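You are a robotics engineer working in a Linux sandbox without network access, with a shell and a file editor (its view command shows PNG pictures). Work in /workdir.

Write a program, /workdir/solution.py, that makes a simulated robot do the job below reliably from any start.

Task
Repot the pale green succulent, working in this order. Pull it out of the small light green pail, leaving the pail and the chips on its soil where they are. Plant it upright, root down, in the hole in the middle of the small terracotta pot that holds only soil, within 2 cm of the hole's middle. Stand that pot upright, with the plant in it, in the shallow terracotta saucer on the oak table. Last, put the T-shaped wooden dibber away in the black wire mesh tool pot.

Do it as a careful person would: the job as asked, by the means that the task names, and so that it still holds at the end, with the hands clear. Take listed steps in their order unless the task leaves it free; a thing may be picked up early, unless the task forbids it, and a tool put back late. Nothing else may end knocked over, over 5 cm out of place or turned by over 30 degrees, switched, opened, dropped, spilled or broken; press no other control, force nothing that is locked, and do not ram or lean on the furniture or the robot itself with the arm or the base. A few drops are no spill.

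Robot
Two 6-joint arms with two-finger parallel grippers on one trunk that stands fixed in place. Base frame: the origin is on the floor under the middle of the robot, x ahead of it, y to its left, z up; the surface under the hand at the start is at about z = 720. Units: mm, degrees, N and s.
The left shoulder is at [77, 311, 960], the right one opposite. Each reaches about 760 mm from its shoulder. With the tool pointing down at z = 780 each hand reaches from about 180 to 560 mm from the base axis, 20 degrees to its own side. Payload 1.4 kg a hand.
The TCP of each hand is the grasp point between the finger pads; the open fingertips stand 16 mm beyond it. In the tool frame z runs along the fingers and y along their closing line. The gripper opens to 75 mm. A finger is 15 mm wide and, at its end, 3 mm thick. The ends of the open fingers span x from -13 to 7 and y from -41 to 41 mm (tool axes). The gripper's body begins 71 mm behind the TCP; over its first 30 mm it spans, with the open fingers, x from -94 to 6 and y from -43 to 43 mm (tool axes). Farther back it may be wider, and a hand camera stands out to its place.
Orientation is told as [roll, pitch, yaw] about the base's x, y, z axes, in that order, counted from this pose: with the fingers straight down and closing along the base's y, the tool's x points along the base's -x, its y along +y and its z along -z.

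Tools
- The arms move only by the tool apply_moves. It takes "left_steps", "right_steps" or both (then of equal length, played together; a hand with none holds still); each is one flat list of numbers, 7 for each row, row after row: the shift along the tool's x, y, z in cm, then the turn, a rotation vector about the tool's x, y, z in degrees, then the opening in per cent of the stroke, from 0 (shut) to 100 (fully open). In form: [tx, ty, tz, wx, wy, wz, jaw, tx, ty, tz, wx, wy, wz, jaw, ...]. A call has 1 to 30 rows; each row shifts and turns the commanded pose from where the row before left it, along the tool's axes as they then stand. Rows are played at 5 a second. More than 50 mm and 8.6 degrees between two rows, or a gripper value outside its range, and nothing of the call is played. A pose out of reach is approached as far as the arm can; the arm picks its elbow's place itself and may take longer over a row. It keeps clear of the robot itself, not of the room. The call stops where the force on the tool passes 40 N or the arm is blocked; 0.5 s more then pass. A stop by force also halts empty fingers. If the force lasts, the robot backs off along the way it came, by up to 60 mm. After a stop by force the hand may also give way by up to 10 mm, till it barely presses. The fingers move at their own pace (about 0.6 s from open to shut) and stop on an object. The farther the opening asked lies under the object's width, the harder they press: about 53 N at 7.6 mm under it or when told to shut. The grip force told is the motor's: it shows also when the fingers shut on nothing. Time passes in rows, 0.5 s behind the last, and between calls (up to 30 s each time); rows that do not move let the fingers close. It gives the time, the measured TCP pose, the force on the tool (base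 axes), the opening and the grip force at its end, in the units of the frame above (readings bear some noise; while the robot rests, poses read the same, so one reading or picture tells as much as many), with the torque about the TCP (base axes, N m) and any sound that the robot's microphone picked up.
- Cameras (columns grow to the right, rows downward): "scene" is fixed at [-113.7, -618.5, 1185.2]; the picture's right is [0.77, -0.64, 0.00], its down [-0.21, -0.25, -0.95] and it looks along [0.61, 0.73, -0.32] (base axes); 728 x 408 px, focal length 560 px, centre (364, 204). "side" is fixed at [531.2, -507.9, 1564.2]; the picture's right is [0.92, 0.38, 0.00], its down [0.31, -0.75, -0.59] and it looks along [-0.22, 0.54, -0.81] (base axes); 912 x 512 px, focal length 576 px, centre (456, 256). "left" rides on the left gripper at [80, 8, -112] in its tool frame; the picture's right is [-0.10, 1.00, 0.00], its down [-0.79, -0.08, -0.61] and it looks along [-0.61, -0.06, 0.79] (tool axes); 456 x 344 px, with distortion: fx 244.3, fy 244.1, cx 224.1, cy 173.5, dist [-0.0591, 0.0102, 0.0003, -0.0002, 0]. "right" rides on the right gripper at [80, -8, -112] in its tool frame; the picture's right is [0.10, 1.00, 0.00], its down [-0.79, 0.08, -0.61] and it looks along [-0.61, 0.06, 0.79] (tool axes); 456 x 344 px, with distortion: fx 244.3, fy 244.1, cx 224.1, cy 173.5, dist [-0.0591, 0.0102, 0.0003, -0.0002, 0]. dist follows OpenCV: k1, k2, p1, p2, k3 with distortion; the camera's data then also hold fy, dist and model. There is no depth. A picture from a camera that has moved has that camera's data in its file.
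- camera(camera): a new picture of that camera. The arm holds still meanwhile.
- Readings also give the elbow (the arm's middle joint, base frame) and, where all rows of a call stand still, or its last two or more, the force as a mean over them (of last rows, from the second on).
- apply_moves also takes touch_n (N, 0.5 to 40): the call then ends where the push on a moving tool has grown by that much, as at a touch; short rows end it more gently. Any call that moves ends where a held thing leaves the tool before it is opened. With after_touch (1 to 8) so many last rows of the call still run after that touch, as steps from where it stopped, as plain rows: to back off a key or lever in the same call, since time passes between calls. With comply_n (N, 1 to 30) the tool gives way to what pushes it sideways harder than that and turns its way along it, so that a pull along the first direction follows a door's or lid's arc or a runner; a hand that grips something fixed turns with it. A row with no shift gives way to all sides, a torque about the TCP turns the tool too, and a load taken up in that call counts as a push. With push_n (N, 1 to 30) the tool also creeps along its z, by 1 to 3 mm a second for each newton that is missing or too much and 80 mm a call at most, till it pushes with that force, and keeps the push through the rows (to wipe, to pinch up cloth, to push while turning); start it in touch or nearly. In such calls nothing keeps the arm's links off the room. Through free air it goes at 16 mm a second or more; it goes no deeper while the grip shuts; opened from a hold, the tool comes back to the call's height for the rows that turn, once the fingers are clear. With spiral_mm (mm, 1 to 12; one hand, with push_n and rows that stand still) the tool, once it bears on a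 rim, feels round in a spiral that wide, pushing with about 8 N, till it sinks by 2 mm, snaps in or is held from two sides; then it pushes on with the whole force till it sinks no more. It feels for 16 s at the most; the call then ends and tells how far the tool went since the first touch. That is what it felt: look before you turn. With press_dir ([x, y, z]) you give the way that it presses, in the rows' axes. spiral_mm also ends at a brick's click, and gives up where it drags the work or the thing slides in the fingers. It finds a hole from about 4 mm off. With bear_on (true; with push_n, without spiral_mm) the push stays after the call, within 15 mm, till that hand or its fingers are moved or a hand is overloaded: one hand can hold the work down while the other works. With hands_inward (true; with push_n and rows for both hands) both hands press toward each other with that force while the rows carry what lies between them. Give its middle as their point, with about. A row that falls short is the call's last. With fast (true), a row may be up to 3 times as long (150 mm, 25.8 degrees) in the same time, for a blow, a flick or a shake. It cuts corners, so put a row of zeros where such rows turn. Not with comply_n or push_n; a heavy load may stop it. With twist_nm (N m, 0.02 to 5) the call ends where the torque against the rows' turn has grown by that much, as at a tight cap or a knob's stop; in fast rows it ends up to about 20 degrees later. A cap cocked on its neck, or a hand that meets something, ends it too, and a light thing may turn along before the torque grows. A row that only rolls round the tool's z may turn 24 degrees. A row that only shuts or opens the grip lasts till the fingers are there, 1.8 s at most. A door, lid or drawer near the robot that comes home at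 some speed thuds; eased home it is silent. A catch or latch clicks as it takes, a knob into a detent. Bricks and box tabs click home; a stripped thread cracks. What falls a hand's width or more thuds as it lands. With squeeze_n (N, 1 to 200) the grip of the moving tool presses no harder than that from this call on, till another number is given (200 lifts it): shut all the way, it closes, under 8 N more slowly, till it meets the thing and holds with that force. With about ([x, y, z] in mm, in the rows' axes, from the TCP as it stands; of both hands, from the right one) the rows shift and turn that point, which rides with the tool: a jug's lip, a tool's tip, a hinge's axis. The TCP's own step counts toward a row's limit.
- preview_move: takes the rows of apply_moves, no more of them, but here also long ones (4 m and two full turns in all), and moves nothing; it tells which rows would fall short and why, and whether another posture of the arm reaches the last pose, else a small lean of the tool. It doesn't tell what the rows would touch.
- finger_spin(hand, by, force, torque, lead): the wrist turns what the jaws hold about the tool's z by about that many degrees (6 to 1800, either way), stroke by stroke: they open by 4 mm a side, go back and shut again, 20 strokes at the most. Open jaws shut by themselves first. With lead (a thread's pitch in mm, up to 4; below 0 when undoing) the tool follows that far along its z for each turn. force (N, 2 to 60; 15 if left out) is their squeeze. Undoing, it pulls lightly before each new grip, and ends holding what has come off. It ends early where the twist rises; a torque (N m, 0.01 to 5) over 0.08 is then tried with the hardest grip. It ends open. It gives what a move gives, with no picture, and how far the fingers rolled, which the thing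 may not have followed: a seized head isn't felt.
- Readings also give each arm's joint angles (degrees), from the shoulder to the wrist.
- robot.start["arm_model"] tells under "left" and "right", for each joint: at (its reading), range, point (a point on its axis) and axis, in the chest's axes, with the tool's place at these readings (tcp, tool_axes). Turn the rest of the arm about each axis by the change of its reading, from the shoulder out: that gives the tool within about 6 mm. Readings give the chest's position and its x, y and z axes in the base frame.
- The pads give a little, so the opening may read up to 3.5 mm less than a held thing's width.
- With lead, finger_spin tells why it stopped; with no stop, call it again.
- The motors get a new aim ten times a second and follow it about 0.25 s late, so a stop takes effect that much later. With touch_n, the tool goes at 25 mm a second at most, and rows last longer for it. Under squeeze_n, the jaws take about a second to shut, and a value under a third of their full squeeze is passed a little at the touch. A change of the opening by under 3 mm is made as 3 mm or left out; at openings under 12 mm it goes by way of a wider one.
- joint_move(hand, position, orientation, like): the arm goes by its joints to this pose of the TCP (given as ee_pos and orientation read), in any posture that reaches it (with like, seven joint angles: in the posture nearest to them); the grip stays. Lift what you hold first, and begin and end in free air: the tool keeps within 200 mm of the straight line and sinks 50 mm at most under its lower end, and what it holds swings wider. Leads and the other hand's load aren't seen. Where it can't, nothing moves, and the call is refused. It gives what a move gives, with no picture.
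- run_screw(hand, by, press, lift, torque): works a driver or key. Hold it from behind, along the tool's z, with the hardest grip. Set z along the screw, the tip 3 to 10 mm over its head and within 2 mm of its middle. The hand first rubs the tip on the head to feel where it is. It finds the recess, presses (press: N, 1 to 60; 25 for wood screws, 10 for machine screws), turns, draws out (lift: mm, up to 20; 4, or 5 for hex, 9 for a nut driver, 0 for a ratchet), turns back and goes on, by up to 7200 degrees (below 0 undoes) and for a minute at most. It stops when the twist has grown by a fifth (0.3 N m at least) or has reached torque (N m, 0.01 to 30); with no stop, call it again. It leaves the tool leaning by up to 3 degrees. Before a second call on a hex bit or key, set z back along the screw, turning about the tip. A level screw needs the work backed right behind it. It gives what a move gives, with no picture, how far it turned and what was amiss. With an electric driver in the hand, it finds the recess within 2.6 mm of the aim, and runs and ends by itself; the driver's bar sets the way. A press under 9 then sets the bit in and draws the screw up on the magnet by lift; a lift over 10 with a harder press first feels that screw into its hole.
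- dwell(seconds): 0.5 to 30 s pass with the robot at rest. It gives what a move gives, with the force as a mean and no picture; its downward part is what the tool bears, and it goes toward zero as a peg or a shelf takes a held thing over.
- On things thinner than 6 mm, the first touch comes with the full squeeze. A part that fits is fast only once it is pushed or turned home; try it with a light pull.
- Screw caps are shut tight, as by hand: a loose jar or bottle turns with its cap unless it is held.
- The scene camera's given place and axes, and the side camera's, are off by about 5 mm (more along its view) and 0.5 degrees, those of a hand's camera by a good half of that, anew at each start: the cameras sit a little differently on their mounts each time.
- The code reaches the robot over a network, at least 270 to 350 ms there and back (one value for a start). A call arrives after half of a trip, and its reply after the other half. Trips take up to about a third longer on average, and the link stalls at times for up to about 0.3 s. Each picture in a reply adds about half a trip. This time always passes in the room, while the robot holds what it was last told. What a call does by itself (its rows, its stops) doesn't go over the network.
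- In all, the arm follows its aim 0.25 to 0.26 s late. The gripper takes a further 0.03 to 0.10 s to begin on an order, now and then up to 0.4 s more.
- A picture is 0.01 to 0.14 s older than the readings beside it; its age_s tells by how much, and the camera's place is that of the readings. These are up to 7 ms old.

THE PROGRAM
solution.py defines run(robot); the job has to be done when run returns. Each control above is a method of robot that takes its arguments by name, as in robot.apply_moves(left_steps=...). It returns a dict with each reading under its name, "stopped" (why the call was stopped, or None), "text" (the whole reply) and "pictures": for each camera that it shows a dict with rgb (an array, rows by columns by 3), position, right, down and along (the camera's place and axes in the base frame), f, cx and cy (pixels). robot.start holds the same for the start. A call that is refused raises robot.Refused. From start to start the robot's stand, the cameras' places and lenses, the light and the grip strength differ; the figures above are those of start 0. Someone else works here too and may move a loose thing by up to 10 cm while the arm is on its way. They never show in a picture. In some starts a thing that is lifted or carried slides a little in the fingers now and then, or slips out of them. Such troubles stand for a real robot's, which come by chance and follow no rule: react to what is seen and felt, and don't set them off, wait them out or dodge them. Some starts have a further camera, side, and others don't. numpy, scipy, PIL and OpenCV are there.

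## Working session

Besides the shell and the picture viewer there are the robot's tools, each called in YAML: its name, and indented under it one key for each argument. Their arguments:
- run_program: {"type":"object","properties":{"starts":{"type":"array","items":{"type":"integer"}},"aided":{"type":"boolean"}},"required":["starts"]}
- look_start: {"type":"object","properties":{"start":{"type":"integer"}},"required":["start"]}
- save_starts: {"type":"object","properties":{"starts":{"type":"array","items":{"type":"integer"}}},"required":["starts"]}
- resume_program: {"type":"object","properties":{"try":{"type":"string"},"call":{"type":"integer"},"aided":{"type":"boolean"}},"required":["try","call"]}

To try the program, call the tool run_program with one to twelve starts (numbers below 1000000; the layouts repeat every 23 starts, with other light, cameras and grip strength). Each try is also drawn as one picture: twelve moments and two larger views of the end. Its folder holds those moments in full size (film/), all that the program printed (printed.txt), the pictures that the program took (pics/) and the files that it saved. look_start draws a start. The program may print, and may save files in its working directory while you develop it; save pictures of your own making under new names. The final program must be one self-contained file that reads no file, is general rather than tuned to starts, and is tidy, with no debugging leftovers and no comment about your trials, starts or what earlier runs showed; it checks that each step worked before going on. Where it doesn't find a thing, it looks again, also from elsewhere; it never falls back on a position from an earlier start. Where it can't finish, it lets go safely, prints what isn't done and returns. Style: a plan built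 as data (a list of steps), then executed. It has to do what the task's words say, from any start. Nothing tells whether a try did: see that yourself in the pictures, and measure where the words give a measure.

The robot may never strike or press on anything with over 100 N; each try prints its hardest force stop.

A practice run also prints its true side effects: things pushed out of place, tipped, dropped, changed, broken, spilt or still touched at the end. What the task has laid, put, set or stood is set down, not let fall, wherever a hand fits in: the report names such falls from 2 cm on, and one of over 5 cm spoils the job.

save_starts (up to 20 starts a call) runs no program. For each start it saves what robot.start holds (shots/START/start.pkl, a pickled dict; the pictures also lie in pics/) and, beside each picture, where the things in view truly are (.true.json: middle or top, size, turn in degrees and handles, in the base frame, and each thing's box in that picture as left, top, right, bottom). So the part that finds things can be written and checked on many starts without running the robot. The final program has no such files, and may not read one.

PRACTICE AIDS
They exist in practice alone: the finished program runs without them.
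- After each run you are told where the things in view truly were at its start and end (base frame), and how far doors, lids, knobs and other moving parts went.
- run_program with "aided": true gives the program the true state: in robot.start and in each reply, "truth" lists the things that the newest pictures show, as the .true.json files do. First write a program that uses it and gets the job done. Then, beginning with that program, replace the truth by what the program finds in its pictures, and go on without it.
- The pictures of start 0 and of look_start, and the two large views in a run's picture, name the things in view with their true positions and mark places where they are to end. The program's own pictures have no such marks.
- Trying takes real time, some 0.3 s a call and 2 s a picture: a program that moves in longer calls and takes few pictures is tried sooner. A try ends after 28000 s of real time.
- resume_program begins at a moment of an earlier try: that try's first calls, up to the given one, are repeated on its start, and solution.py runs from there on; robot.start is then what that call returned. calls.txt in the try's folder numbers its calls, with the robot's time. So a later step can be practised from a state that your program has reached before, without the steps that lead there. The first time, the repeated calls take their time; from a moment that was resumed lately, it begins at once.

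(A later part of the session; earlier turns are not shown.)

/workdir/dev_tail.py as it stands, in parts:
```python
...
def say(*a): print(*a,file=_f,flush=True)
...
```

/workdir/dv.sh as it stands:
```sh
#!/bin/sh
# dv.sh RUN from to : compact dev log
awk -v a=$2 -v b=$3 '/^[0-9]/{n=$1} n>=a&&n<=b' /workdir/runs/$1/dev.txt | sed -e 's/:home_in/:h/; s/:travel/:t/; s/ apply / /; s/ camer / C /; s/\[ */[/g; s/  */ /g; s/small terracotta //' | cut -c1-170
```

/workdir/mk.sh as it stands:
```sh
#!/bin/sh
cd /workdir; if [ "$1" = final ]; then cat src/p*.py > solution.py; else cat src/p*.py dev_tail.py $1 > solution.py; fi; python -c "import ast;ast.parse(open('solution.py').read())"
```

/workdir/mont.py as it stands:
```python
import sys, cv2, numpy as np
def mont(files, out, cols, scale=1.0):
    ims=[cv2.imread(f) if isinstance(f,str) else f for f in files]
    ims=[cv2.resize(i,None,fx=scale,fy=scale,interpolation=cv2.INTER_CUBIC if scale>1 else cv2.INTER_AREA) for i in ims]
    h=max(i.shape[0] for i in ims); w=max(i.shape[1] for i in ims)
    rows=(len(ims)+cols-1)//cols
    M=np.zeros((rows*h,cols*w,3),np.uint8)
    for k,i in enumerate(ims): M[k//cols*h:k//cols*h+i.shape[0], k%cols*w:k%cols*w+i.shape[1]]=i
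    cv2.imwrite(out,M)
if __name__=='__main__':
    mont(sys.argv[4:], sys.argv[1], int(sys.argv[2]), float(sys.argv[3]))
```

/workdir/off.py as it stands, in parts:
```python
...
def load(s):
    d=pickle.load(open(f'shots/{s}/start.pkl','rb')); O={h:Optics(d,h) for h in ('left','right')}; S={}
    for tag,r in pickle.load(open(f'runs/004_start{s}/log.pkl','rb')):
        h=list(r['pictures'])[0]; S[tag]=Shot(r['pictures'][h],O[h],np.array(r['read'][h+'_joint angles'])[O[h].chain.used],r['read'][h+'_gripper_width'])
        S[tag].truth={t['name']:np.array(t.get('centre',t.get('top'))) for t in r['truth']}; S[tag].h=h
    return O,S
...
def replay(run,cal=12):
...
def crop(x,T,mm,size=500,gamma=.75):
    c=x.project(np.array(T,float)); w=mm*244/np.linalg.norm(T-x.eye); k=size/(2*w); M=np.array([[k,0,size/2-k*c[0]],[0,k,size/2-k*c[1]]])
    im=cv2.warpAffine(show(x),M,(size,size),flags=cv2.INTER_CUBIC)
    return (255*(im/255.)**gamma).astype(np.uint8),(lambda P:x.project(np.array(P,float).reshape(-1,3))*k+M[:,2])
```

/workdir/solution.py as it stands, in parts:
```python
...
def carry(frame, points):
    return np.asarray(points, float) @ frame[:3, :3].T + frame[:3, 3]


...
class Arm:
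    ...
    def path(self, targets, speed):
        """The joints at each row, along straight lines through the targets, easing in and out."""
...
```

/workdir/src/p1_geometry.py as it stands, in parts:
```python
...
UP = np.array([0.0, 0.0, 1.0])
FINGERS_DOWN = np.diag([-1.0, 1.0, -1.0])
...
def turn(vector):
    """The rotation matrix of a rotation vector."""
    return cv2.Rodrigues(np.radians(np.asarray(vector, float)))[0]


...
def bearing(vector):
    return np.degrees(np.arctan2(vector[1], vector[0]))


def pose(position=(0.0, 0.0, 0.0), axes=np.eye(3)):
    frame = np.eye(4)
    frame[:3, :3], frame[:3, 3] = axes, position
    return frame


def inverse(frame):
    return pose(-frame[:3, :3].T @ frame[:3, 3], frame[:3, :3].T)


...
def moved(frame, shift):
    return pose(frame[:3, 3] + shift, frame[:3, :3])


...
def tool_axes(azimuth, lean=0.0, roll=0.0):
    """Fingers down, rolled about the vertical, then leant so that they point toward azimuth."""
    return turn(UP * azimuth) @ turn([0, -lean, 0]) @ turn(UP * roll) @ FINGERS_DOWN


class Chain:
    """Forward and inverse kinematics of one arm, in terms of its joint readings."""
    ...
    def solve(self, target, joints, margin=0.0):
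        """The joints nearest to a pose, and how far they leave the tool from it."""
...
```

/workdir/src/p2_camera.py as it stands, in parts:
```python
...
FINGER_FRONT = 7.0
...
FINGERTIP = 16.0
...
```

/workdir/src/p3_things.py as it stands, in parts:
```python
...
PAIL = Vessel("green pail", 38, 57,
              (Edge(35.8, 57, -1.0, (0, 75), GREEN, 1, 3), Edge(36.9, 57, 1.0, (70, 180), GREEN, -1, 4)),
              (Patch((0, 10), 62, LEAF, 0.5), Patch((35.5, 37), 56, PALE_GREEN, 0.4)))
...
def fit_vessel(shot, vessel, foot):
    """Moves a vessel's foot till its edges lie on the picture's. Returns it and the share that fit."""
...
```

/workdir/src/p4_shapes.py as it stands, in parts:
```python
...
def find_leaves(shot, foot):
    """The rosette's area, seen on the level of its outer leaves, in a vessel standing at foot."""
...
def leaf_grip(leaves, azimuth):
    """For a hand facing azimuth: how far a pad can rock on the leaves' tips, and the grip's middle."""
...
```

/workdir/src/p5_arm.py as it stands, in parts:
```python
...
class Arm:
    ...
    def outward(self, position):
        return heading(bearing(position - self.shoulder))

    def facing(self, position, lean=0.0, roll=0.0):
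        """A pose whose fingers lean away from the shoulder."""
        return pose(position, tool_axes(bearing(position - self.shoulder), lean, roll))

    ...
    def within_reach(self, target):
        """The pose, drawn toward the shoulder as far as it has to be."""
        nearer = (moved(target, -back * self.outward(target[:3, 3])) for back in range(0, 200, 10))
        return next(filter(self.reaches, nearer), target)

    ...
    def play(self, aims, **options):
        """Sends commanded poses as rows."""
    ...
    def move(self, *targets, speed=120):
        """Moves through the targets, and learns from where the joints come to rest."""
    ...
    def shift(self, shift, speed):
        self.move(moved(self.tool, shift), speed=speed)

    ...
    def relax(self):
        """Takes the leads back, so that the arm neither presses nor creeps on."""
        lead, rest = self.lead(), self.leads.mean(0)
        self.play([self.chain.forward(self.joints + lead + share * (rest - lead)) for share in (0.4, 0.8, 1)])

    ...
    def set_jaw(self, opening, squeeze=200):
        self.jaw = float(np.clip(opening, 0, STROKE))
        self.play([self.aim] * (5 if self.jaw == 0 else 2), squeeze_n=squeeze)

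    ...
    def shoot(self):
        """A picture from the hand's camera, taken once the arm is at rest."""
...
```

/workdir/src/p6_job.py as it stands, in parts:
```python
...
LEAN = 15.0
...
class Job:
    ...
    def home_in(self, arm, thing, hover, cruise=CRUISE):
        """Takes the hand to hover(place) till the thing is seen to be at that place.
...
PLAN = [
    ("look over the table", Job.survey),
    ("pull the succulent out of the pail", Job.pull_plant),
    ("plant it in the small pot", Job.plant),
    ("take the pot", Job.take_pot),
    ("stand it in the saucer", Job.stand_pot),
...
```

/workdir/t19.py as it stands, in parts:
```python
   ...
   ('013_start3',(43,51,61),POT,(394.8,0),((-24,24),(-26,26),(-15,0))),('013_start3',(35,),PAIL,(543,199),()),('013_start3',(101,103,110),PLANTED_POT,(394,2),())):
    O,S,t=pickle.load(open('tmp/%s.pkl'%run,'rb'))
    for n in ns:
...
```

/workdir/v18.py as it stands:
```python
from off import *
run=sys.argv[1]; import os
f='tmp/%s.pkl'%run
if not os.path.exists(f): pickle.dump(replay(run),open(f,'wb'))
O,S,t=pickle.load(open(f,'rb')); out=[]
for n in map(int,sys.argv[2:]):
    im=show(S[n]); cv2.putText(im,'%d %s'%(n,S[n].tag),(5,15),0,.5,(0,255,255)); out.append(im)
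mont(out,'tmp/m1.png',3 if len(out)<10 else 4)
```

```bash
cd /workdir && ./dv.sh 017_start0 26 45; echo; ./dv.sh 017_start1 26 45; rm -f tmp/m1.png; tail -5 runs/017_start0/calls.txt | cut -c1-300
```

```text
26 survey:move l t50 [419.2 169.8 949.6] w74.9 f[-5 1 -2]
27 survey:shoot C l
 spot green pail [543.1 203.7 721.6]
 spot pot None
 spot pot [395.8 -1.1 721.6]
 spot saucer [333.7 -160.2 721.6]
 spot mesh pot [564.2 -198.3 721.6]
 spot dibber [475.1 -189.8 728.6]
28 pull_plant:h:t:move l t60 [530.6 206.2 855.1] w74.9 f[4 -1 1]
29 pull_plant:h:shoot C l
 spot green pail [545. 199.6 721.6]
30 pull_plant:h:t:move l t63 [539.1 198.5 822.8] w54.7 f[7 0 0]
31 pull_plant:h:shoot C l
 spot green pail [544. 196.8 721.6]
32 pull_plant:glide l t66 [538.3 195.4 812.7] w54.7 f[1 0 3]
33 pull_plant:glide l t67 [539.3 195.5 807.9] w54.7 f[0 0 2]
34 pull_plant:glide l t68 [536.9 195.7 802. ] w54.7 f[0 1 3]
35 pull_plant:glide l t69 [536.8 196.4 798.3] w54.7 f[-4 1 2]
36 pull_plant:glide l t71 [536.9 195.9 796.8] w54.7 f[-6 1 0]
37 pull_plant:glide l t72 [540.1 195.1 793.5] w54.7 f[-5 2 0]
38 pull_plant:grip l t73 [540.6 195.6 794.5] w54.7 f[-2 0 0]
39 pull_plant:grip l t76 [544.3 197.5 796.2] w23.2 f[-4 2 0] STOP stopped in row 5 (left hand): the held thing left the tool; the commanded pose is now the measured one
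40 pull_plant:grip joint l t77 [544.4 198. 796.5] w22.0 f[0 0 1]
 TROUBLE the left arm was stopped in row 5 (left hand): the held thing left the tool; the commanded pose is now the measured one

26 survey:move l t50 [419.3 171.8 950.2] w75.0 f[-5 2 -1]
27 survey:shoot C l
 spot green pail [496.8 154.2 718.2]
 spot pot None
 spot pot [347.6 -51.8 718.2]
 spot saucer [282.5 -210. 718.2]
 spot mesh pot [517.2 -251. 718.2]
 spot dibber [425.5 -241.4 725.2]
28 pull_plant:h:t:move l t60 [486. 158.7 858.4] w75.0 f[1 0 2]
29 pull_plant:h:shoot C l
 spot green pail [497.1 150.9 718.2]
30 pull_plant:h:t:move l t63 [490. 150.8 817. ] w55.0 f[0 0 0]
31 pull_plant:h:shoot C l
 spot green pail [496.4 149.8 718.2]
32 pull_plant:glide l t65 [489. 148.5 812.3] w55.0 f[-1 0 3]
33 pull_plant:glide l t67 [489.6 147.5 806.8] w55.0 f[0 0 2]
34 pull_plant:glide l t68 [487.2 148. 802.6] w55.0 f[1 0 1]
35 pull_plant:glide l t69 [486. 147.9 797.8] w55.0 f[-5 2 0]
36 pull_plant:glide l t70 [488.6 147.4 794.2] w55.0 f[-8 4 1]
37 pull_plant:glide l t72 [489.5 148. 794.2] w55.0 f[-2 0 0]
38 pull_plant:grip l t73 [490.5 147.8 795.6] w55.0 f[-1 -1 0]
39 pull_plant:grip l t78 [494.2 150. 796.9] w22.1 f[-2 1 -1]
 TROUBLE the succulent isn't held right
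36 70.6 s apply_moves
37 71.9 s apply_moves
38 73.3 s apply_moves
39 76.3 s apply_moves
40 77.4 s joint_move
```

View /workdir/runs/017_start0/film.png

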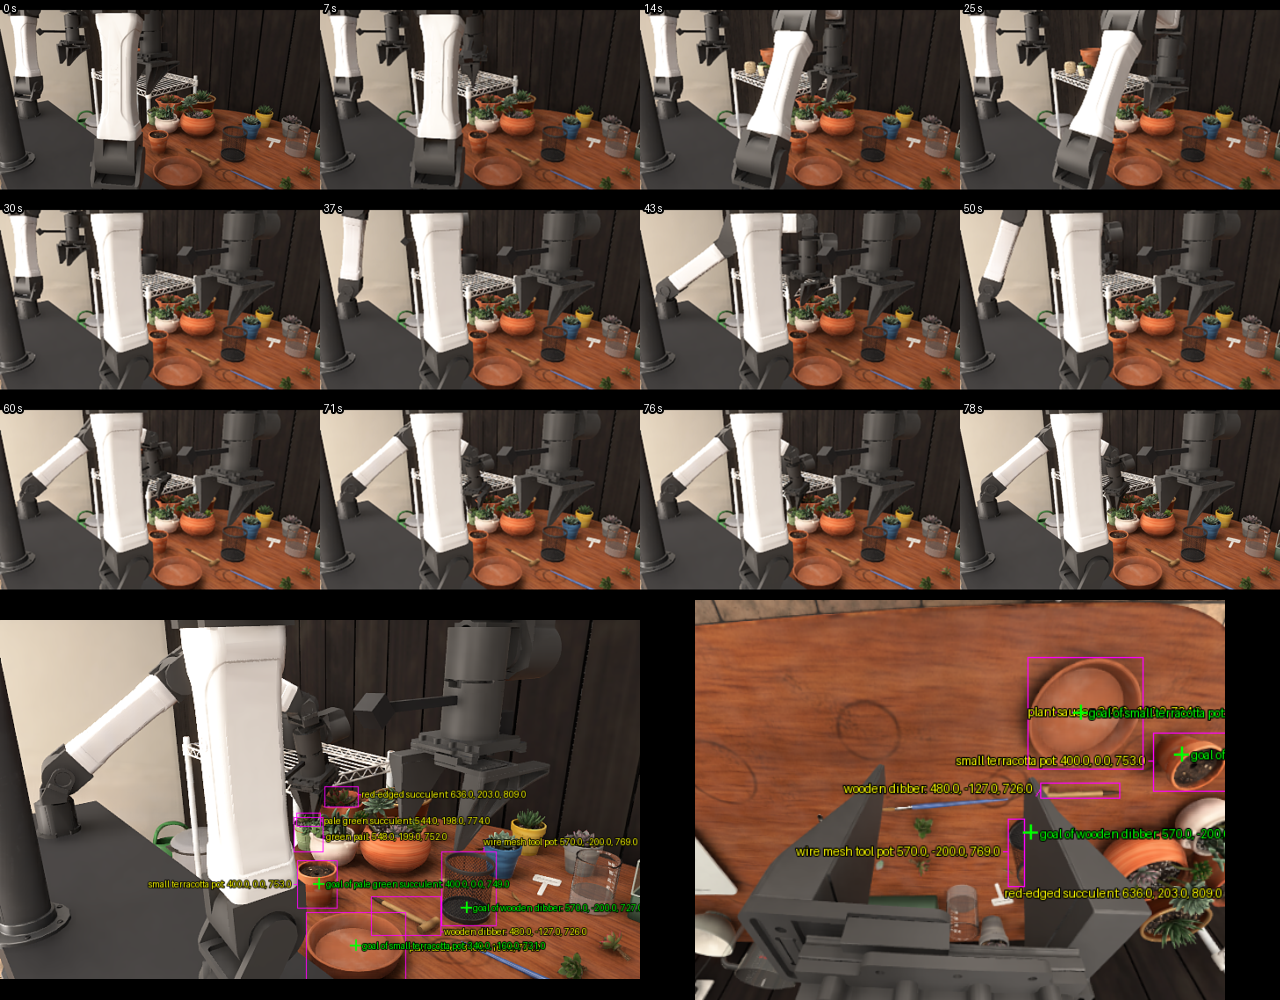

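```bash
cd /workdir; ls runs/012_start5 runs/013_start0; for r in 012_start5 013_start0 013_start3; do echo == $r; grep -A0 -E "pull_plant|spot green" runs/$r/dev.txt | sed -e 's/:home_in/:h/; s/:travel/:t/; s/ apply / /; s/ camer / C /; s/\[ */[/g; s/  */ /g' | cut -c1-150 | tail -22; done
```

```text
runs/012_start5:
calls.txt
dev.txt
film
film.png
log.pkl
pics
printed.txt
solution.py

runs/013_start0:
calls.txt
dev.txt
film
film.png
log.pkl
pics
printed.txt
solution.py
== 012_start5
 spot green pail [494.9 203.2 722.8]
--
28 pull_plant:h:t l t50 [484.3 205.4 861.2] w74.7 f[0 0 1]
29 pull_plant:h C l
 spot green pail [495.3 199.2 722.8]
30 pull_plant:h:t l t52 [489.2 198.9 820.3] w54.6 f[5 0 -1]
31 pull_plant:h C l
 spot green pail [494.8 196.6 722.8]
32 pull_plant l t54 [489.2 196.4 810.8] w54.6 f[-2 1 1]
33 pull_plant l t55 [488.1 195.6 811.2] w54.6 f[2 0 -2]
34 pull_plant l t57 [488.9 194.3 796.1] w54.6 f[0 0 1]
35 pull_plant l t60 [488.6 194.1 795. ] w44.6 f[2 0 3]
36 pull_plant l t63 [490.1 193.8 834.2] w44.6 f[2 0 -2]
== 013_start0
 spot green pail [542.8 203.6 721.1]
--
28 pull_plant:h:t l t53 [533.1 204.4 852.7] w74.9 f[3 -1 1]
29 pull_plant:h C l
 spot green pail [546.5 199.5 721.1]
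30 pull_plant:h:t l t55 [540.4 199. 816. ] w54.7 f[7 0 0]
31 pull_plant:h C l
 spot green pail [545.4 197.1 721.1]
32 pull_plant l t58 [539.2 196.3 811.1] w54.7 f[5 0 0]
33 pull_plant l t60 [537.2 196.3 792.4] w54.7 f[0 2 2]
34 pull_plant l t62 [535.2 196.5 788.7] w45.6 f[-5 2 1]
35 pull_plant l t66 [535.9 196. 829.2] w45.6 f[0 1 -3]
36 pull_plant C l pail(550,201,752,0,-91.0) plant(546,201,812,0,-92.0)
== 013_start3
 spot green pail [545. 203.1 722.5]
--
28 pull_plant:h:t l t53 [536.9 201.7 866.1] w74.8 f[4 -1 2]
29 pull_plant:h C l
 spot green pail [544. 198.1 722.5]
30 pull_plant:h:t l t55 [541.7 196.7 830.1] w54.8 f[-11 4 -1]
31 pull_plant:h C l
 spot green pail None
32 pull_plant:h:search:t l t59 [493.3 208.3 926.7] w54.8 f[2 -1 0]
33 pull_plant:h:search C l
 spot green pail [544.2 201.1 722.5]
34 pull_plant:h:t l t63 [537.5 198.2 821.8] w54.8 f[0 0 1]
35 pull_plant:h C l
 spot green pail [541.4 198.3 722.5]
36 pull_plant l t65 [534.9 196.3 814.3] w54.8 f[4 0 0]
37 pull_plant l t66 [535.8 196.6 813. ] w54.8 f[4 -1 1]
38 pull_plant l t69 [533.1 197.7 793.4] w54.8 f[-1 0 2]
39 pull_plant l t72 [534.2 197.1 792.8] w45.5 f[0 0 2]
40 pull_plant l t75 [532.9 197.3 827.4] w45.5 f[1 0 -3]
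41 pull_plant C l pail(548,202,752,0,-91.0) plant(544,202,807,1,-91.0)
```

```bash
cd /workdir && cat off.py; rm -f tmp/m1.png; python v18.py 017_start0 29 31 && cp tmp/m1.png tmp/a.png; rm tmp/m1.png; python v18.py 017_start1 29 31 && cp tmp/m1.png tmp/b.png; python -c "
import cv2,numpy as np
a=cv2.imread('tmp/a.png');b=cv2.imread('tmp/b.png');print(a.shape)
cv2.imwrite('tmp/m1.png',cv2.resize(np.vstack([a[:,:912],b[:,:912]]),None,fx=1.4,fy=1.4))"
```

```text
# offline harness
import pickle, glob, time, sys
for f in sorted(glob.glob('/workdir/src/p*.py')): exec(compile(open(f).read(),f,'exec'))
np.set_printoptions(precision=1,suppress=True,linewidth=220,formatter={'float':'{:5.1f}'.format})
from mont import mont
def load(s):
    d=pickle.load(open(f'shots/{s}/start.pkl','rb')); O={h:Optics(d,h) for h in ('left','right')}; S={}
    for tag,r in pickle.load(open(f'runs/004_start{s}/log.pkl','rb')):
        h=list(r['pictures'])[0]; S[tag]=Shot(r['pictures'][h],O[h],np.array(r['read'][h+'_joint angles'])[O[h].chain.used],r['read'][h+'_gripper_width'])
        S[tag].truth={t['name']:np.array(t.get('centre',t.get('top'))) for t in r['truth']}; S[tag].h=h
    return O,S
def show(shot,s=1): return cv2.resize(np.ascontiguousarray(np.clip(shot.rgb,0,255).astype(np.uint8)[...,::-1]),None,fx=s,fy=s,interpolation=cv2.INTER_CUBIC)
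def dots(im,uv,s,col=(0,255,255),r=1):
    for u in uv: cv2.circle(im,tuple(np.round(((u+.5)*s-.5)*8).astype(int).tolist()),8*r,col,-1,cv2.LINE_AA,3)
def replay(run,cal=12):
    LOG,st=pickle.load(open(f'runs/{run}/log.pkl','rb')); O={h:Optics(st,h) for h in ('right','left')}; S={}; last=st
    for n,tag,name,k,r in LOG:
        if 'clock' in r and 'left_ee_pos' in r: last=r
        if name=='camera':
            h=k['camera']; x=Shot(r['pictures'][h],O[h],np.array(last[h+'_joint angles'])[O[h].chain.used],last[h+'_gripper_width']); x.h=h; x.tag=tag; x.n=n
            x.T={t['name']:t for t in r.get('truth',[])}; x.truth={t['name']:np.array(t.get('centre',t.get('top'))) for t in r.get('truth',[])}; S[n]=x
    use=list(S.values())[:cal]
    for h in O: calibrate_mount(O[h],[x for x in use if x.h==h])
    for x in S.values(): x.locate(); x.mask_gripper()
    P=calibrate_joints(list(O.values()),use)
    for x in S.values(): x.locate()
    return O,S,np.median(P[np.abs(P[:,2]-720)<6,2])
def crop(x,T,mm,size=500,gamma=.75):
    c=x.project(np.array(T,float)); w=mm*244/np.linalg.norm(T-x.eye); k=size/(2*w); M=np.array([[k,0,size/2-k*c[0]],[0,k,size/2-k*c[1]]])
    im=cv2.warpAffine(show(x),M,(size,size),flags=cv2.INTER_CUBIC)
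    return (255*(im/255.)**gamma).astype(np.uint8),(lambda P:x.project(np.array(P,float).reshape(-1,3))*k+M[:,2])
(344, 1368, 3)
```

View /workdir/tmp/m1.png

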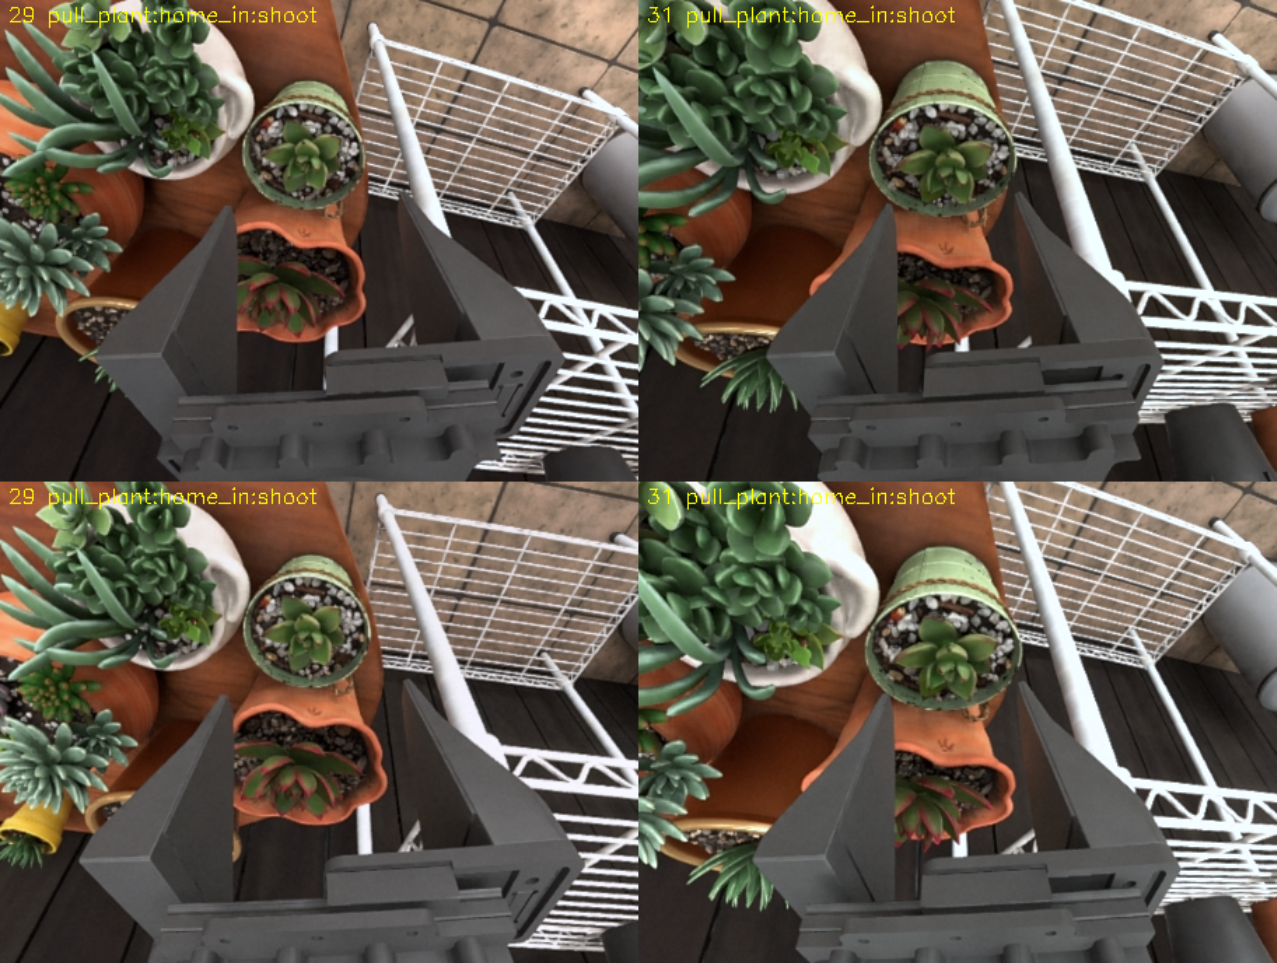

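```bash
cd /workdir && grep -n -A32 "def pull_plant" runs/013_start0/solution.py; grep -n -E "^(UNDER|LEAN|ROOT)" runs/013_start0/solution.py; ls runs/017_start0/film
```

```text
871:    def pull_plant(self):
872-        arm = self.left
873-        pail, shot = self.home_in(arm, PAIL, lambda place: arm.within_reach(
874-            arm.facing(place[:3, 3] + 140 * UP - 10 * arm.outward(place[:3, 3]), 5, 30)))
875-        leaves = find_leaves(shot, pail[:3, 3])
876-        if leaves is None:
877-            raise Trouble("the succulent isn't to be seen in the pail")
878-        preferred = bearing(pail[:3, 3] - arm.shoulder) + 33
879-        azimuth = min(preferred + np.arange(-20, 21, 2),
880-                      key=lambda angle: leaf_grip(leaves, angle)[0] + 0.1 * abs(angle - preferred))
881-        stem = pose(np.r_[leaf_grip(leaves, azimuth)[1] - pail[:2, 3], 0], turn(UP * azimuth))
882-
883-        def grasp(place):
884-            tips = pose([-5, 0, UNDER_LEAVES], tool_axes(0, LEAN))
885-            return place @ stem @ tips @ pose([-FINGER_FRONT, 0, -FINGERTIP])
886-
887-        arm.jaw = 55
888-        pail, shot = self.home_in(arm, PAIL, lambda place: moved(grasp(place), 24 * UP))
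889-        pail = pose(fit_vessel(shot, PAIL, pail[:3, 3])[0] - 1.2 * UP)
890-        arm.settle(moved(grasp(pail), 16 * UP), 1.2, speed=30)
891-        arm.move(grasp(pail), speed=15)
892-        arm.grip(HELD_PLANT, moved(pail @ stem, ROOT_IN_PAIL * UP))
893-        arm.shift(40 * UP, speed=20)
894-        arm.check_grip()
895-        arm.shoot()
896-
897-    def plant(self):
898-        arm = self.left
899-        pot, _ = self.home_in(arm, POT, lambda place: arm.facing_load(place[:3, 3] + (POT_SOIL + 29) * UP))
900-        arm.check_grip()
901-        for aside in [np.zeros(3)] + [3.5 * heading(angle) for angle in range(0, 360, 60)]:
902-            hole = pot[:3, 3] + aside + POT_SOIL * UP
903-            arm.move(arm.facing_load(hole + 12 * UP), speed=40)
776:ROOT_IN_PAIL, ROOT_IN_POT, POT_SOIL, SAUCER_FLOOR = 28.0, 35.0, 56.0, 8.0
777:UNDER_LEAVES = 57.0
779:LEAN = 15.0
00_0s.png
01_7s.png
02_14s.png
03_25s.png
04_30s.png
05_37s.png
06_43s.png
07_50s.png
08_60s.png
09_71s.png
10_76s.png
11_78s.png
```

```bash
cd /workdir && cat > t20.py <<'E'
from off import *
import os
out=[]
for run,n in (('013_start0',36),('013_start3',41),('012_start5',38)):
    f='tmp/%s.pkl'%run
    if not os.path.exists(f): pickle.dump(replay(run),open(f,'wb'))
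    O,S,t=pickle.load(open(f,'rb'))
    n=min(k for k in S if k>=n); x=S[n]
    T=carry(x.tool,[0,0,5]); im,pj=crop(x,T,42,560)
    for h,c in ((5,(0,255,255)),):
      for a in range(-20,21,10):
        for b in (-22.5,0,22.5):
            p=pj(carry(x.tool,[a,b,h]))[0]; cv2.circle(im,tuple(np.round(p).astype(int).tolist()),2,c if a else (0,0,255),-1)
    cv2.putText(im,'%s %d w%.1f'%(run,n,x.opening),(5,15),0,.5,(0,255,255)); out.append(im)
mont(out,'tmp/m1.png',3)
E
rm -f tmp/m1.png; python t20.py; ls runs | grep -E "^0(06|07|08|09|10|11)"; grep -n -B2 -A40 "^def run" runs/010_start*/solution.py | tail -70 | cut -c1-220
```

```text
006_start2
007_start5
008_start5
009_start5
010_start11
010_start2
010_start5
010_start8
011_start5
011_start8
runs/010_start5/solution.py-672-            if i==0: a.jump(T); a.set_jaw(jaw)
runs/010_start5/solution.py-673-            else: a.move(T)
runs/010_start5/solution.py-674-            shots.append(a.shoot()); say(h,i,(a.tool-T)[:3,3])
runs/010_start5/solution.py-675-        calibrate_mount(a.optics,[x for x in shots if x.optics is a.optics])
runs/010_start5/solution.py-676-        if a is R: a.move(a.facing(np.array([280,-330,1000.])))
runs/010_start5/solution.py-677-    for x in shots: x.locate(); x.mask_gripper()
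runs/010_start5/solution.py-678-    P=calibrate_joints([R.optics,L.optics],shots); table=np.median(P[np.abs(P[:,2]-720)<6,2]); say('table',table,R.optics.errors,L.optics.errors)
runs/010_start5/solution.py-679-    def tr(n): t=robot.truth.get(n); return t and (t['centre'],t['tilt'],t['yaw'])
runs/010_start5/solution.py-680-    pail=find_vessel(shots[-1],PAIL,table)[0]; say('pail',pail,tr('green pail'))
runs/010_start5/solution.py-681-    out=unit((pail-L.shoulder)*[1,1,0])
runs/010_start5/solution.py-682-    robot.tag='view'; L.move(L.facing(pail+[0,0,140]-10*out,5,-15)); x=L.shoot(); pail=find_vessel(x,PAIL,table)[0]
runs/010_start5/solution.py-683-    c=pail+[-3.5,-1.5,0]; AZ,SQ={2:(-4,8),5:(8,8),8:(18,8),11:(12,14)}[start_no(robot)]; say('AZ',AZ,SQ)
runs/010_start5/solution.py-684-    G=pose(c+[0,0,54],tool_axes(AZ,18))@pose([-1,0,-FINGERTIP])
runs/010_start5/solution.py-685-    robot.tag='grip'; L.jaw=55; L.move(moved(G,35*UP),speed=80); L.settle(moved(G,25*UP)); L.shoot(); L.settle(G,speed=25,within=1.3); L.shoot(); say('down',(L.tool-G)[:3,3],tr('pale green
runs/010_start5/solution.py-686-    L.set_jaw(0,SQ); L.shoot(); say('grip',L.opening,(L.tool-G)[:3,3],tr('pale green succulent'),tr('green pail'))
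runs/010_start5/solution.py-687-    H=inverse(L.tool)@pose(c+[0,0,28])
runs/010_start5/solution.py-688-    L.move(moved(G,40*UP),speed=20,free=False); L.shoot(); say('up',L.opening,tr('pale green succulent'),tr('green pail'))
runs/010_start5/solution.py-689-    pot=find_vessel(shots[-2],POT,table)[0]
runs/010_start5/solution.py-690-    def over(pot,h): return pose(pot+h*UP,turn(UP*(bearing(pot-L.shoulder)-AZ)))@inverse(H)
runs/010_start5/solution.py-691-    robot.tag='carry'
runs/010_start5/solution.py-692-    L.move(moved(G,100*UP-20*out),moved(G,130*UP-110*out),over(pot,130),speed=80); x=L.shoot(); pot=find_vessel(x,POT,table)[0]
runs/010_start5/solution.py-693-    L.settle(over(pot,85)); x=L.shoot(); f=find_vessel(x,POT,table); say('pot',pot,f,tr('small terracotta pot'),tr('pale green succulent')); pot=f[0]
runs/010_start5/solution.py-694-    robot.tag='scan'; f=heading(bearing(pot-L.shoulder)); g=np.cross(UP,f)
runs/010_start5/solution.py-695-    for a,b in ((0,0),(1.5,0),(-1.5,0),(0,1.5),(0,-1.5),(3,0),(-3,0),(0,3),(0,-3),(0,0)):
runs/010_start5/solution.py-696-        p=pot+a*f+b*g
runs/010_start5/solution.py-697-        L.move(over(p,68),speed=40); L.settle(over(p,62),0.8,speed=25); L.shoot(); e0=(L.tool@H)[:3,3]-pot
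runs/010_start5/solution.py-698-        s=L.move(over(p,49),speed=12,free=False); L.shoot(); e=(L.tool@H)[:3,3]-pot
runs/010_start5/solution.py-699-        say((a,b),np.array([e0@f,e0@g,e0[2]]),np.array([e@f,e@g,e[2]]),L.opening,tr('pale green succulent'),s)
runs/010_start5/solution.py-700-        if s: break
--
runs/010_start8/solution.py-661-SURVEY={'right':[((330,-200,1000),10,0,0),((330,-60,1000),15,0,0),((400,-200,980),0,0,0),((400,-100,960),0,-40,75),((400,-130,960),20,40,75),((390,-150,940),-10,-60,75)],
runs/010_start8/solution.py-662- 'left':[((330,330,1000),10,0,0),((340,150,1000),10,0,0),((340,0,1000),10,0,0),((380,0,930),0,30,75),((360,40,940),15,-10,75),((420,170,950),10,-45,75)]}
runs/010_start8/solution.py:663:def run(robot):
runs/010_start8/solution.py-664-    robot=Spy(robot)
runs/010_start8/solution.py-665-    try: body(robot)
runs/010_start8/solution.py-666-    finally: pickle.dump((LOG,robot.start),open('log.pkl','wb'))
runs/010_start8/solution.py-667-def body(robot):
runs/010_start8/solution.py-668-    A={h:Arm(robot,h) for h in ('right','left')}; L,R=A['left'],A['right']; shots=[]
runs/010_start8/solution.py-669-    for h,a in A.items():
runs/010_start8/solution.py-670-        for i,(p,lean,roll,jaw) in enumerate(SURVEY[h]):
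runs/010_start8/solution.py-671-            T=a.facing(np.array(p,float),lean,roll); a.jaw=jaw
runs/010_start8/solution.py-672-            if i==0: a.jump(T); a.set_jaw(jaw)
runs/010_start8/solution.py-673-            else: a.move(T)
runs/010_start8/solution.py-674-            shots.append(a.shoot()); say(h,i,(a.tool-T)[:3,3])
runs/010_start8/solution.py-675-        calibrate_mount(a.optics,[x for x in shots if x.optics is a.optics])
runs/010_start8/solution.py-676-        if a is R: a.move(a.facing(np.array([280,-330,1000.])))
runs/010_start8/solution.py-677-    for x in shots: x.locate(); x.mask_gripper()
runs/010_start8/solution.py-678-    P=calibrate_joints([R.optics,L.optics],shots); table=np.median(P[np.abs(P[:,2]-720)<6,2]); say('table',table,R.optics.errors,L.optics.errors)
runs/010_start8/solution.py-679-    def tr(n): t=robot.truth.get(n); return t and (t['centre'],t['tilt'],t['yaw'])
runs/010_start8/solution.py-680-    pail=find_vessel(shots[-1],PAIL,table)[0]; say('pail',pail,tr('green pail'))
runs/010_start8/solution.py-681-    out=unit((pail-L.shoulder)*[1,1,0])
runs/010_start8/solution.py-682-    robot.tag='view'; L.move(L.facing(pail+[0,0,140]-10*out,5,-15)); x=L.shoot(); pail=find_vessel(x,PAIL,table)[0]
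runs/010_start8/solution.py-683-    c=pail+[-3.5,-1.5,0]; AZ,SQ={2:(-4,8),5:(8,8),8:(18,8),11:(12,14)}[start_no(robot)]; say('AZ',AZ,SQ)
runs/010_start8/solution.py-684-    G=pose(c+[0,0,54],tool_axes(AZ,18))@pose([-1,0,-FINGERTIP])
runs/010_start8/solution.py-685-    robot.tag='grip'; L.jaw=55; L.move(moved(G,35*UP),speed=80); L.settle(moved(G,25*UP)); L.shoot(); L.settle(G,speed=25,within=1.3); L.shoot(); say('down',(L.tool-G)[:3,3],tr('pale green
runs/010_start8/solution.py-686-    L.set_jaw(0,SQ); L.shoot(); say('grip',L.opening,(L.tool-G)[:3,3],tr('pale green succulent'),tr('green pail'))
runs/010_start8/solution.py-687-    H=inverse(L.tool)@pose(c+[0,0,28])
runs/010_start8/solution.py-688-    L.move(moved(G,40*UP),speed=20,free=False); L.shoot(); say('up',L.opening,tr('pale green succulent'),tr('green pail'))
runs/010_start8/solution.py-689-    pot=find_vessel(shots[-2],POT,table)[0]
runs/010_start8/solution.py-690-    def over(pot,h): return pose(pot+h*UP,turn(UP*(bearing(pot-L.shoulder)-AZ)))@inverse(H)
runs/010_start8/solution.py-691-    robot.tag='carry'
runs/010_start8/solution.py-692-    L.move(moved(G,100*UP-20*out),moved(G,130*UP-110*out),over(pot,130),speed=80); x=L.shoot(); pot=find_vessel(x,POT,table)[0]
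runs/010_start8/solution.py-693-    L.settle(over(pot,85)); x=L.shoot(); f=find_vessel(x,POT,table); say('pot',pot,f,tr('small terracotta pot'),tr('pale green succulent')); pot=f[0]
runs/010_start8/solution.py-694-    robot.tag='scan'; f=heading(bearing(pot-L.shoulder)); g=np.cross(UP,f)
runs/010_start8/solution.py-695-    for a,b in ((0,0),(1.5,0),(-1.5,0),(0,1.5),(0,-1.5),(3,0),(-3,0),(0,3),(0,-3),(0,0)):
runs/010_start8/solution.py-696-        p=pot+a*f+b*g
runs/010_start8/solution.py-697-        L.move(over(p,68),speed=40); L.settle(over(p,62),0.8,speed=25); L.shoot(); e0=(L.tool@H)[:3,3]-pot
runs/010_start8/solution.py-698-        s=L.move(over(p,49),speed=12,free=False); L.shoot(); e=(L.tool@H)[:3,3]-pot
runs/010_start8/solution.py-699-        say((a,b),np.array([e0@f,e0@g,e0[2]]),np.array([e@f,e@g,e[2]]),L.opening,tr('pale green succulent'),s)
runs/010_start8/solution.py-700-        if s: break
```

View /workdir/tmp/m1.png

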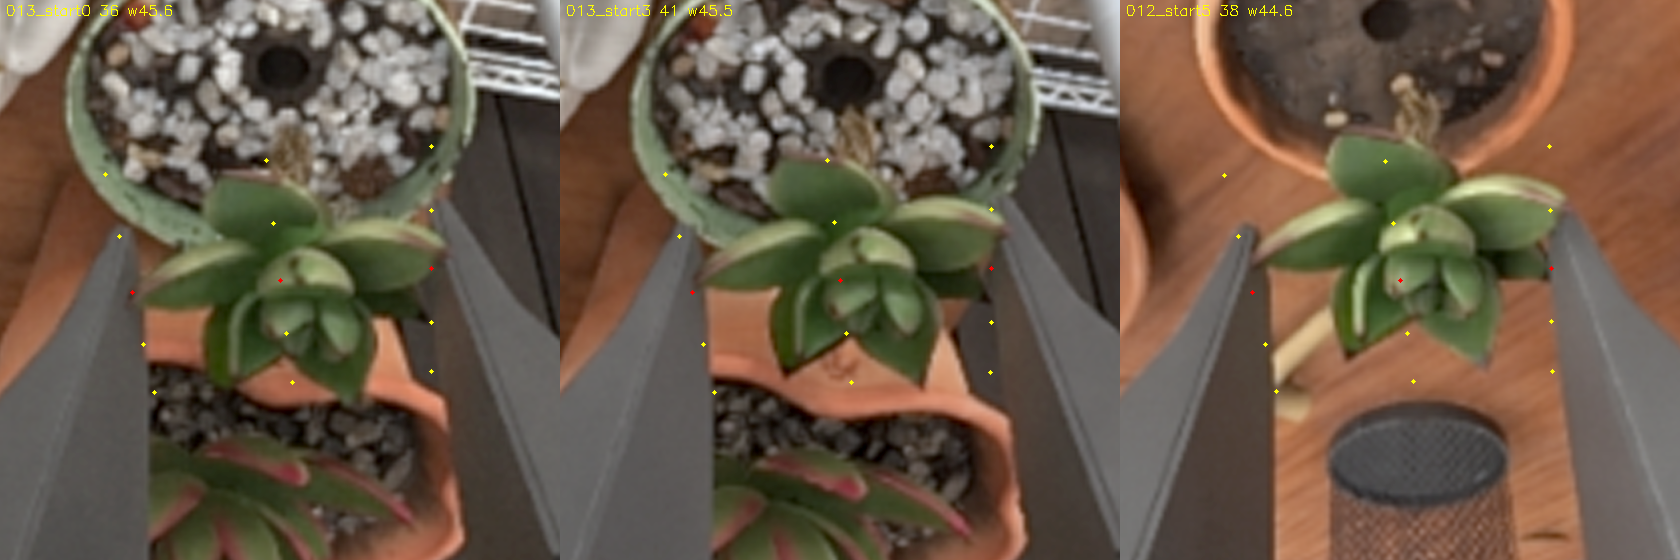

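```bash
cd /workdir && cat jl.py; cat > t21.py <<'E'
from off import *
run,h,a,b=sys.argv[1],sys.argv[2],int(sys.argv[3]),int(sys.argv[4])
LOG,st=pickle.load(open(f'runs/{run}/log.pkl','rb')); c=Chain(st,h); aim=None; q=c.home
np.set_printoptions(formatter={'float':'{:6.2f}'.format})
for n,tag,name,k,r in LOG:
    if name=='joint_move' and k['hand']==h: aim=pose(k['position'],Rotation.from_euler('xyz',k['orientation'],degrees=True).as_matrix()@FINGERS_DOWN)
    elif name=='apply_moves' and h+'_steps' in k:
        for row in np.reshape(k[h+'_steps'],(-1,7)): aim=aim@pose(10*row[:3],turn(row[3:6]))
    else: continue
    T=pose(r[h+'_ee_pos'],Rotation.from_euler('xyz',r[h+'_orientation'],degrees=True).as_matrix()@FINGERS_DOWN)
    q0=q; q=c.solve(T,np.array(r[h+'_joint angles'])[c.used])[0]; qa=c.solve(aim,q)[0]
    if a<=n<=b: print(n,'dq',q-q0,'lead',qa-q,'xyz lead',(aim-T)[:3,3])
print(q)
E
python t21.py 017_start0 left 30 39;python t21.py 017_start1 left 30 39
```

```text
from off import *
def jl(run,side):
    LOG,st=pickle.load(open(f'runs/{run}/log.pkl','rb')); ch=Chain(st,side); q=ch.home; aim=None; out=[]
    for n,tag,name,k,r in LOG:
        rows=[]
        if name=='joint_move' and k['hand']==side:
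            aim=pose(k['position'],Rotation.from_euler('xyz',k['orientation'],degrees=True).as_matrix()@FINGERS_DOWN)
        elif name=='apply_moves' and side+'_steps' in k:
            for w in np.array(k[side+'_steps']).reshape(-1,7):
                aim=aim@pose(10*w[:3],turn(w[3:6])); q=ch.solve(aim,q)[0]; rows.append(q)
        else: continue
        q=ch.solve(aim,q)[0]
        told=pose(r[side+'_ee_pos'],Rotation.from_euler('xyz',r[side+'_orientation'],degrees=True).as_matrix()@FINGERS_DOWN)
        out.append((n,tag,q,ch.solve(told,q)[0],np.array(r[side+'_joint angles'])[ch.used],np.array(rows)))
    return out
if __name__=='__main__':
    D=jl(sys.argv[1],sys.argv[2]); a,b=map(int,sys.argv[3:5]); f=lambda v:' '.join('%5.2f'%x for x in v)
    for p,c in zip(D,D[1:]):
        if a<=c[0]<=b: print(c[0],'%2d'%len(c[5]),'dcmd',f(np.clip((c[2]-p[2])[:5],-9,9)),'| dq',f(np.clip((c[3]-p[3])[:5],-9,9)),'| lag',f((c[2]-c[3])[:6]))
30 dq [  3.44  -3.03  12.75 -15.95   8.34   3.01] lead [  0.20  -1.04   0.56  -0.51   0.19   0.11] xyz lead [  1.22  -1.52   6.15]
32 dq [  0.39   0.74   1.05  -1.76   0.06   0.19] lead [  0.13   0.64   0.74  -0.84   0.08   0.20] xyz lead [ -2.29  -0.53  -8.29]
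33 dq [ -0.02   0.53   0.19  -0.81   0.04  -0.03] lead [  0.11   0.58   0.80  -0.75   0.03   0.20] xyz lead [ -2.91  -0.43  -8.16]
34 dq [  0.03   0.38   0.69  -0.64  -0.03   0.00] lead [  0.08   0.41   0.68  -0.90   0.06   0.20] xyz lead [ -1.21  -0.44  -6.10]
35 dq [ -0.10   0.35   0.23  -0.50  -0.07  -0.08] lead [  0.15   0.65  -0.19  -0.36   0.12   0.24] xyz lead [  0.64  -1.23  -4.29]
36 dq [  0.07   0.30  -0.22   0.06   0.06   0.08] lead [  0.12   0.97  -0.77  -0.23   0.08   0.20] xyz lead [  2.48  -1.50  -4.26]
37 dq [ -0.01   0.95  -0.97  -0.11  -0.05  -0.03] lead [  0.12   0.67  -0.47  -0.09   0.12   0.22] xyz lead [  1.05  -1.11  -3.28]
38 dq [ -0.07   0.01  -0.26   0.25   0.01   0.03] lead [  0.03   0.03   0.02  -0.17  -0.00  -0.13] xyz lead [  0.47  -0.31  -0.20]
39 dq [ -0.13  -0.13  -0.12  -0.49   0.53  -0.05] lead [  0.16   0.15   0.14   0.32  -0.53  -0.08] xyz lead [ -3.13  -2.31  -2.10]
[ 11.75  51.02  71.36  40.57  96.83  27.88]
30 dq [  3.89  -0.75  10.85 -14.52  10.31  11.08] lead [  0.24   0.63  -0.28   0.26   0.18   0.51] xyz lead [ -1.24  -1.38  -3.61]
32 dq [  0.34   0.18   0.87  -1.26   0.09   0.37] lead [  0.24   0.92   0.14  -0.18   0.03   0.53] xyz lead [ -2.72  -1.24  -7.53]
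33 dq [  0.02   0.69   0.17  -0.84  -0.09   0.41] lead [  0.31   0.73   0.35  -0.21   0.15   0.21] xyz lead [ -3.61  -0.98  -7.06]
34 dq [  0.06   0.03   0.99  -0.88   0.04   0.09] lead [  0.26   0.89  -0.05  -0.12   0.12   0.13] xyz lead [ -2.02  -1.16  -6.49]
35 dq [  0.05   0.68  -0.01  -0.17  -0.02   0.05] lead [  0.16   0.88  -0.37  -0.29   0.12   0.04] xyz lead [  0.74  -1.31  -4.80]
36 dq [ -0.03   0.95  -0.78  -0.11   0.07  -0.02] lead [  0.09   0.65  -0.44  -0.07   0.02  -0.04] xyz lead [  0.87  -1.03  -2.96]
37 dq [ -0.11   0.02  -0.01  -0.15  -0.02  -0.04] lead [  0.16   0.69  -0.42   0.02   0.03  -0.04] xyz lead [  0.16  -1.33  -3.34]
38 dq [ -0.02   0.07  -0.47   0.42   0.02   0.08] lead [  0.07  -0.00   0.22  -0.27   0.00  -0.05] xyz lead [ -0.35  -0.43  -0.79]
39 dq [ -0.13  -0.03  -0.23  -0.28   0.78  -0.16] lead [  0.19   0.03   0.45  -0.00  -0.78   0.12] xyz lead [ -3.95  -2.73  -2.29]
[ 20.06  42.14  87.26  33.44  99.71  37.37]
```

```bash
cd /workdir; cat > e18.py <<'E'

def trials(self):
    arm=self.left; robot=arm.robot
    rng=np.random.default_rng(int(abs(robot.start['left_ee_pos'][0]*1000+robot.start['right_ee_pos'][2]*77)))
    def tr(n):
        for l in LOG[::-1]:
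            for t in l[4].get('truth') or []:
                if t['name']==n and l[4].get('pictures'): return np.array([*t['centre'],t['tilt'],t['yaw']])
    for i in range(9):
        fwd,h,daz=rng.uniform(-15,-4),rng.uniform(55.5,60),rng.uniform(-8,5)
        arm.jaw=55
        pail, shot = self.home_in(arm, PAIL, lambda place: arm.within_reach(arm.facing(place[:3, 3] + 140 * UP - 10 * arm.outward(place[:3, 3]), 7, 30)))
        leaves = find_leaves(shot, pail[:3, 3])
        preferred = bearing(pail[:3, 3] - arm.shoulder) + 33
        az0 = min(preferred + np.arange(-20, 21, 2), key=lambda angle: leaf_grip(leaves, angle)[0] + 0.1 * abs(angle - preferred)); az=az0+daz
        stem = pose(np.r_[leaf_grip(leaves, az)[1] - pail[:2, 3], 0], turn(UP * az))
        def grasp(place): return place @ stem @ pose([fwd, 0, h], tool_axes(0, LEAN)) @ pose([-FINGER_FRONT, 0, -FINGERTIP])
        way=12*arm.outward(pail[:3,3])-20*UP
        pail, shot = self.home_in(arm, PAIL, lambda place: moved(grasp(place), -1.4*way))
        pail = pose(fit_vessel(shot, PAIL, pail[:3, 3])[0] - 1.2 * UP)
        p0,q0=tr('pale green succulent'),tr('green pail')
        rel=lambda: carry(inverse(pail@stem)@arm.tool,[FINGER_FRONT,0,FINGERTIP])
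        arm.move(grasp(pail),speed=15); a=rel()
        try:
            arm.relax(); b=rel()
            arm.jaw=38; arm.play([arm.aim]*6,squeeze_n=10); c=rel(); w=arm.opening; ff=LOG[-1][4]['left_finger_force']
            G=arm.tool
            arm.shift(14*UP,speed=20); arm.shoot(); p1=tr('pale green succulent'); w1=arm.opening
            say('RES az %.0f(%+.0f) want %.1f %.1f pz %.1f'%(az,daz,fwd,h,pail[2,3]),'err',a-[fwd,0,h],'relax',b-a,'close',c-b,'AT',b,'w %.1f %.1f f%.0f'%(w,w1,ff),'p0',p0[3:],'dp',p1-p0,'pail',(tr('green pail')-q0)[:2])
            arm.move(moved(G,1.5*UP),speed=15); arm.relax()
        except Trouble as t: say('RES fail',az,fwd,h,a,t)
        arm.set_jaw(55); arm.shift(25*UP,speed=40)
PLAN[1:]=[('trials',trials)]
E
./mk.sh e18.py
```

```text
(no output)
```

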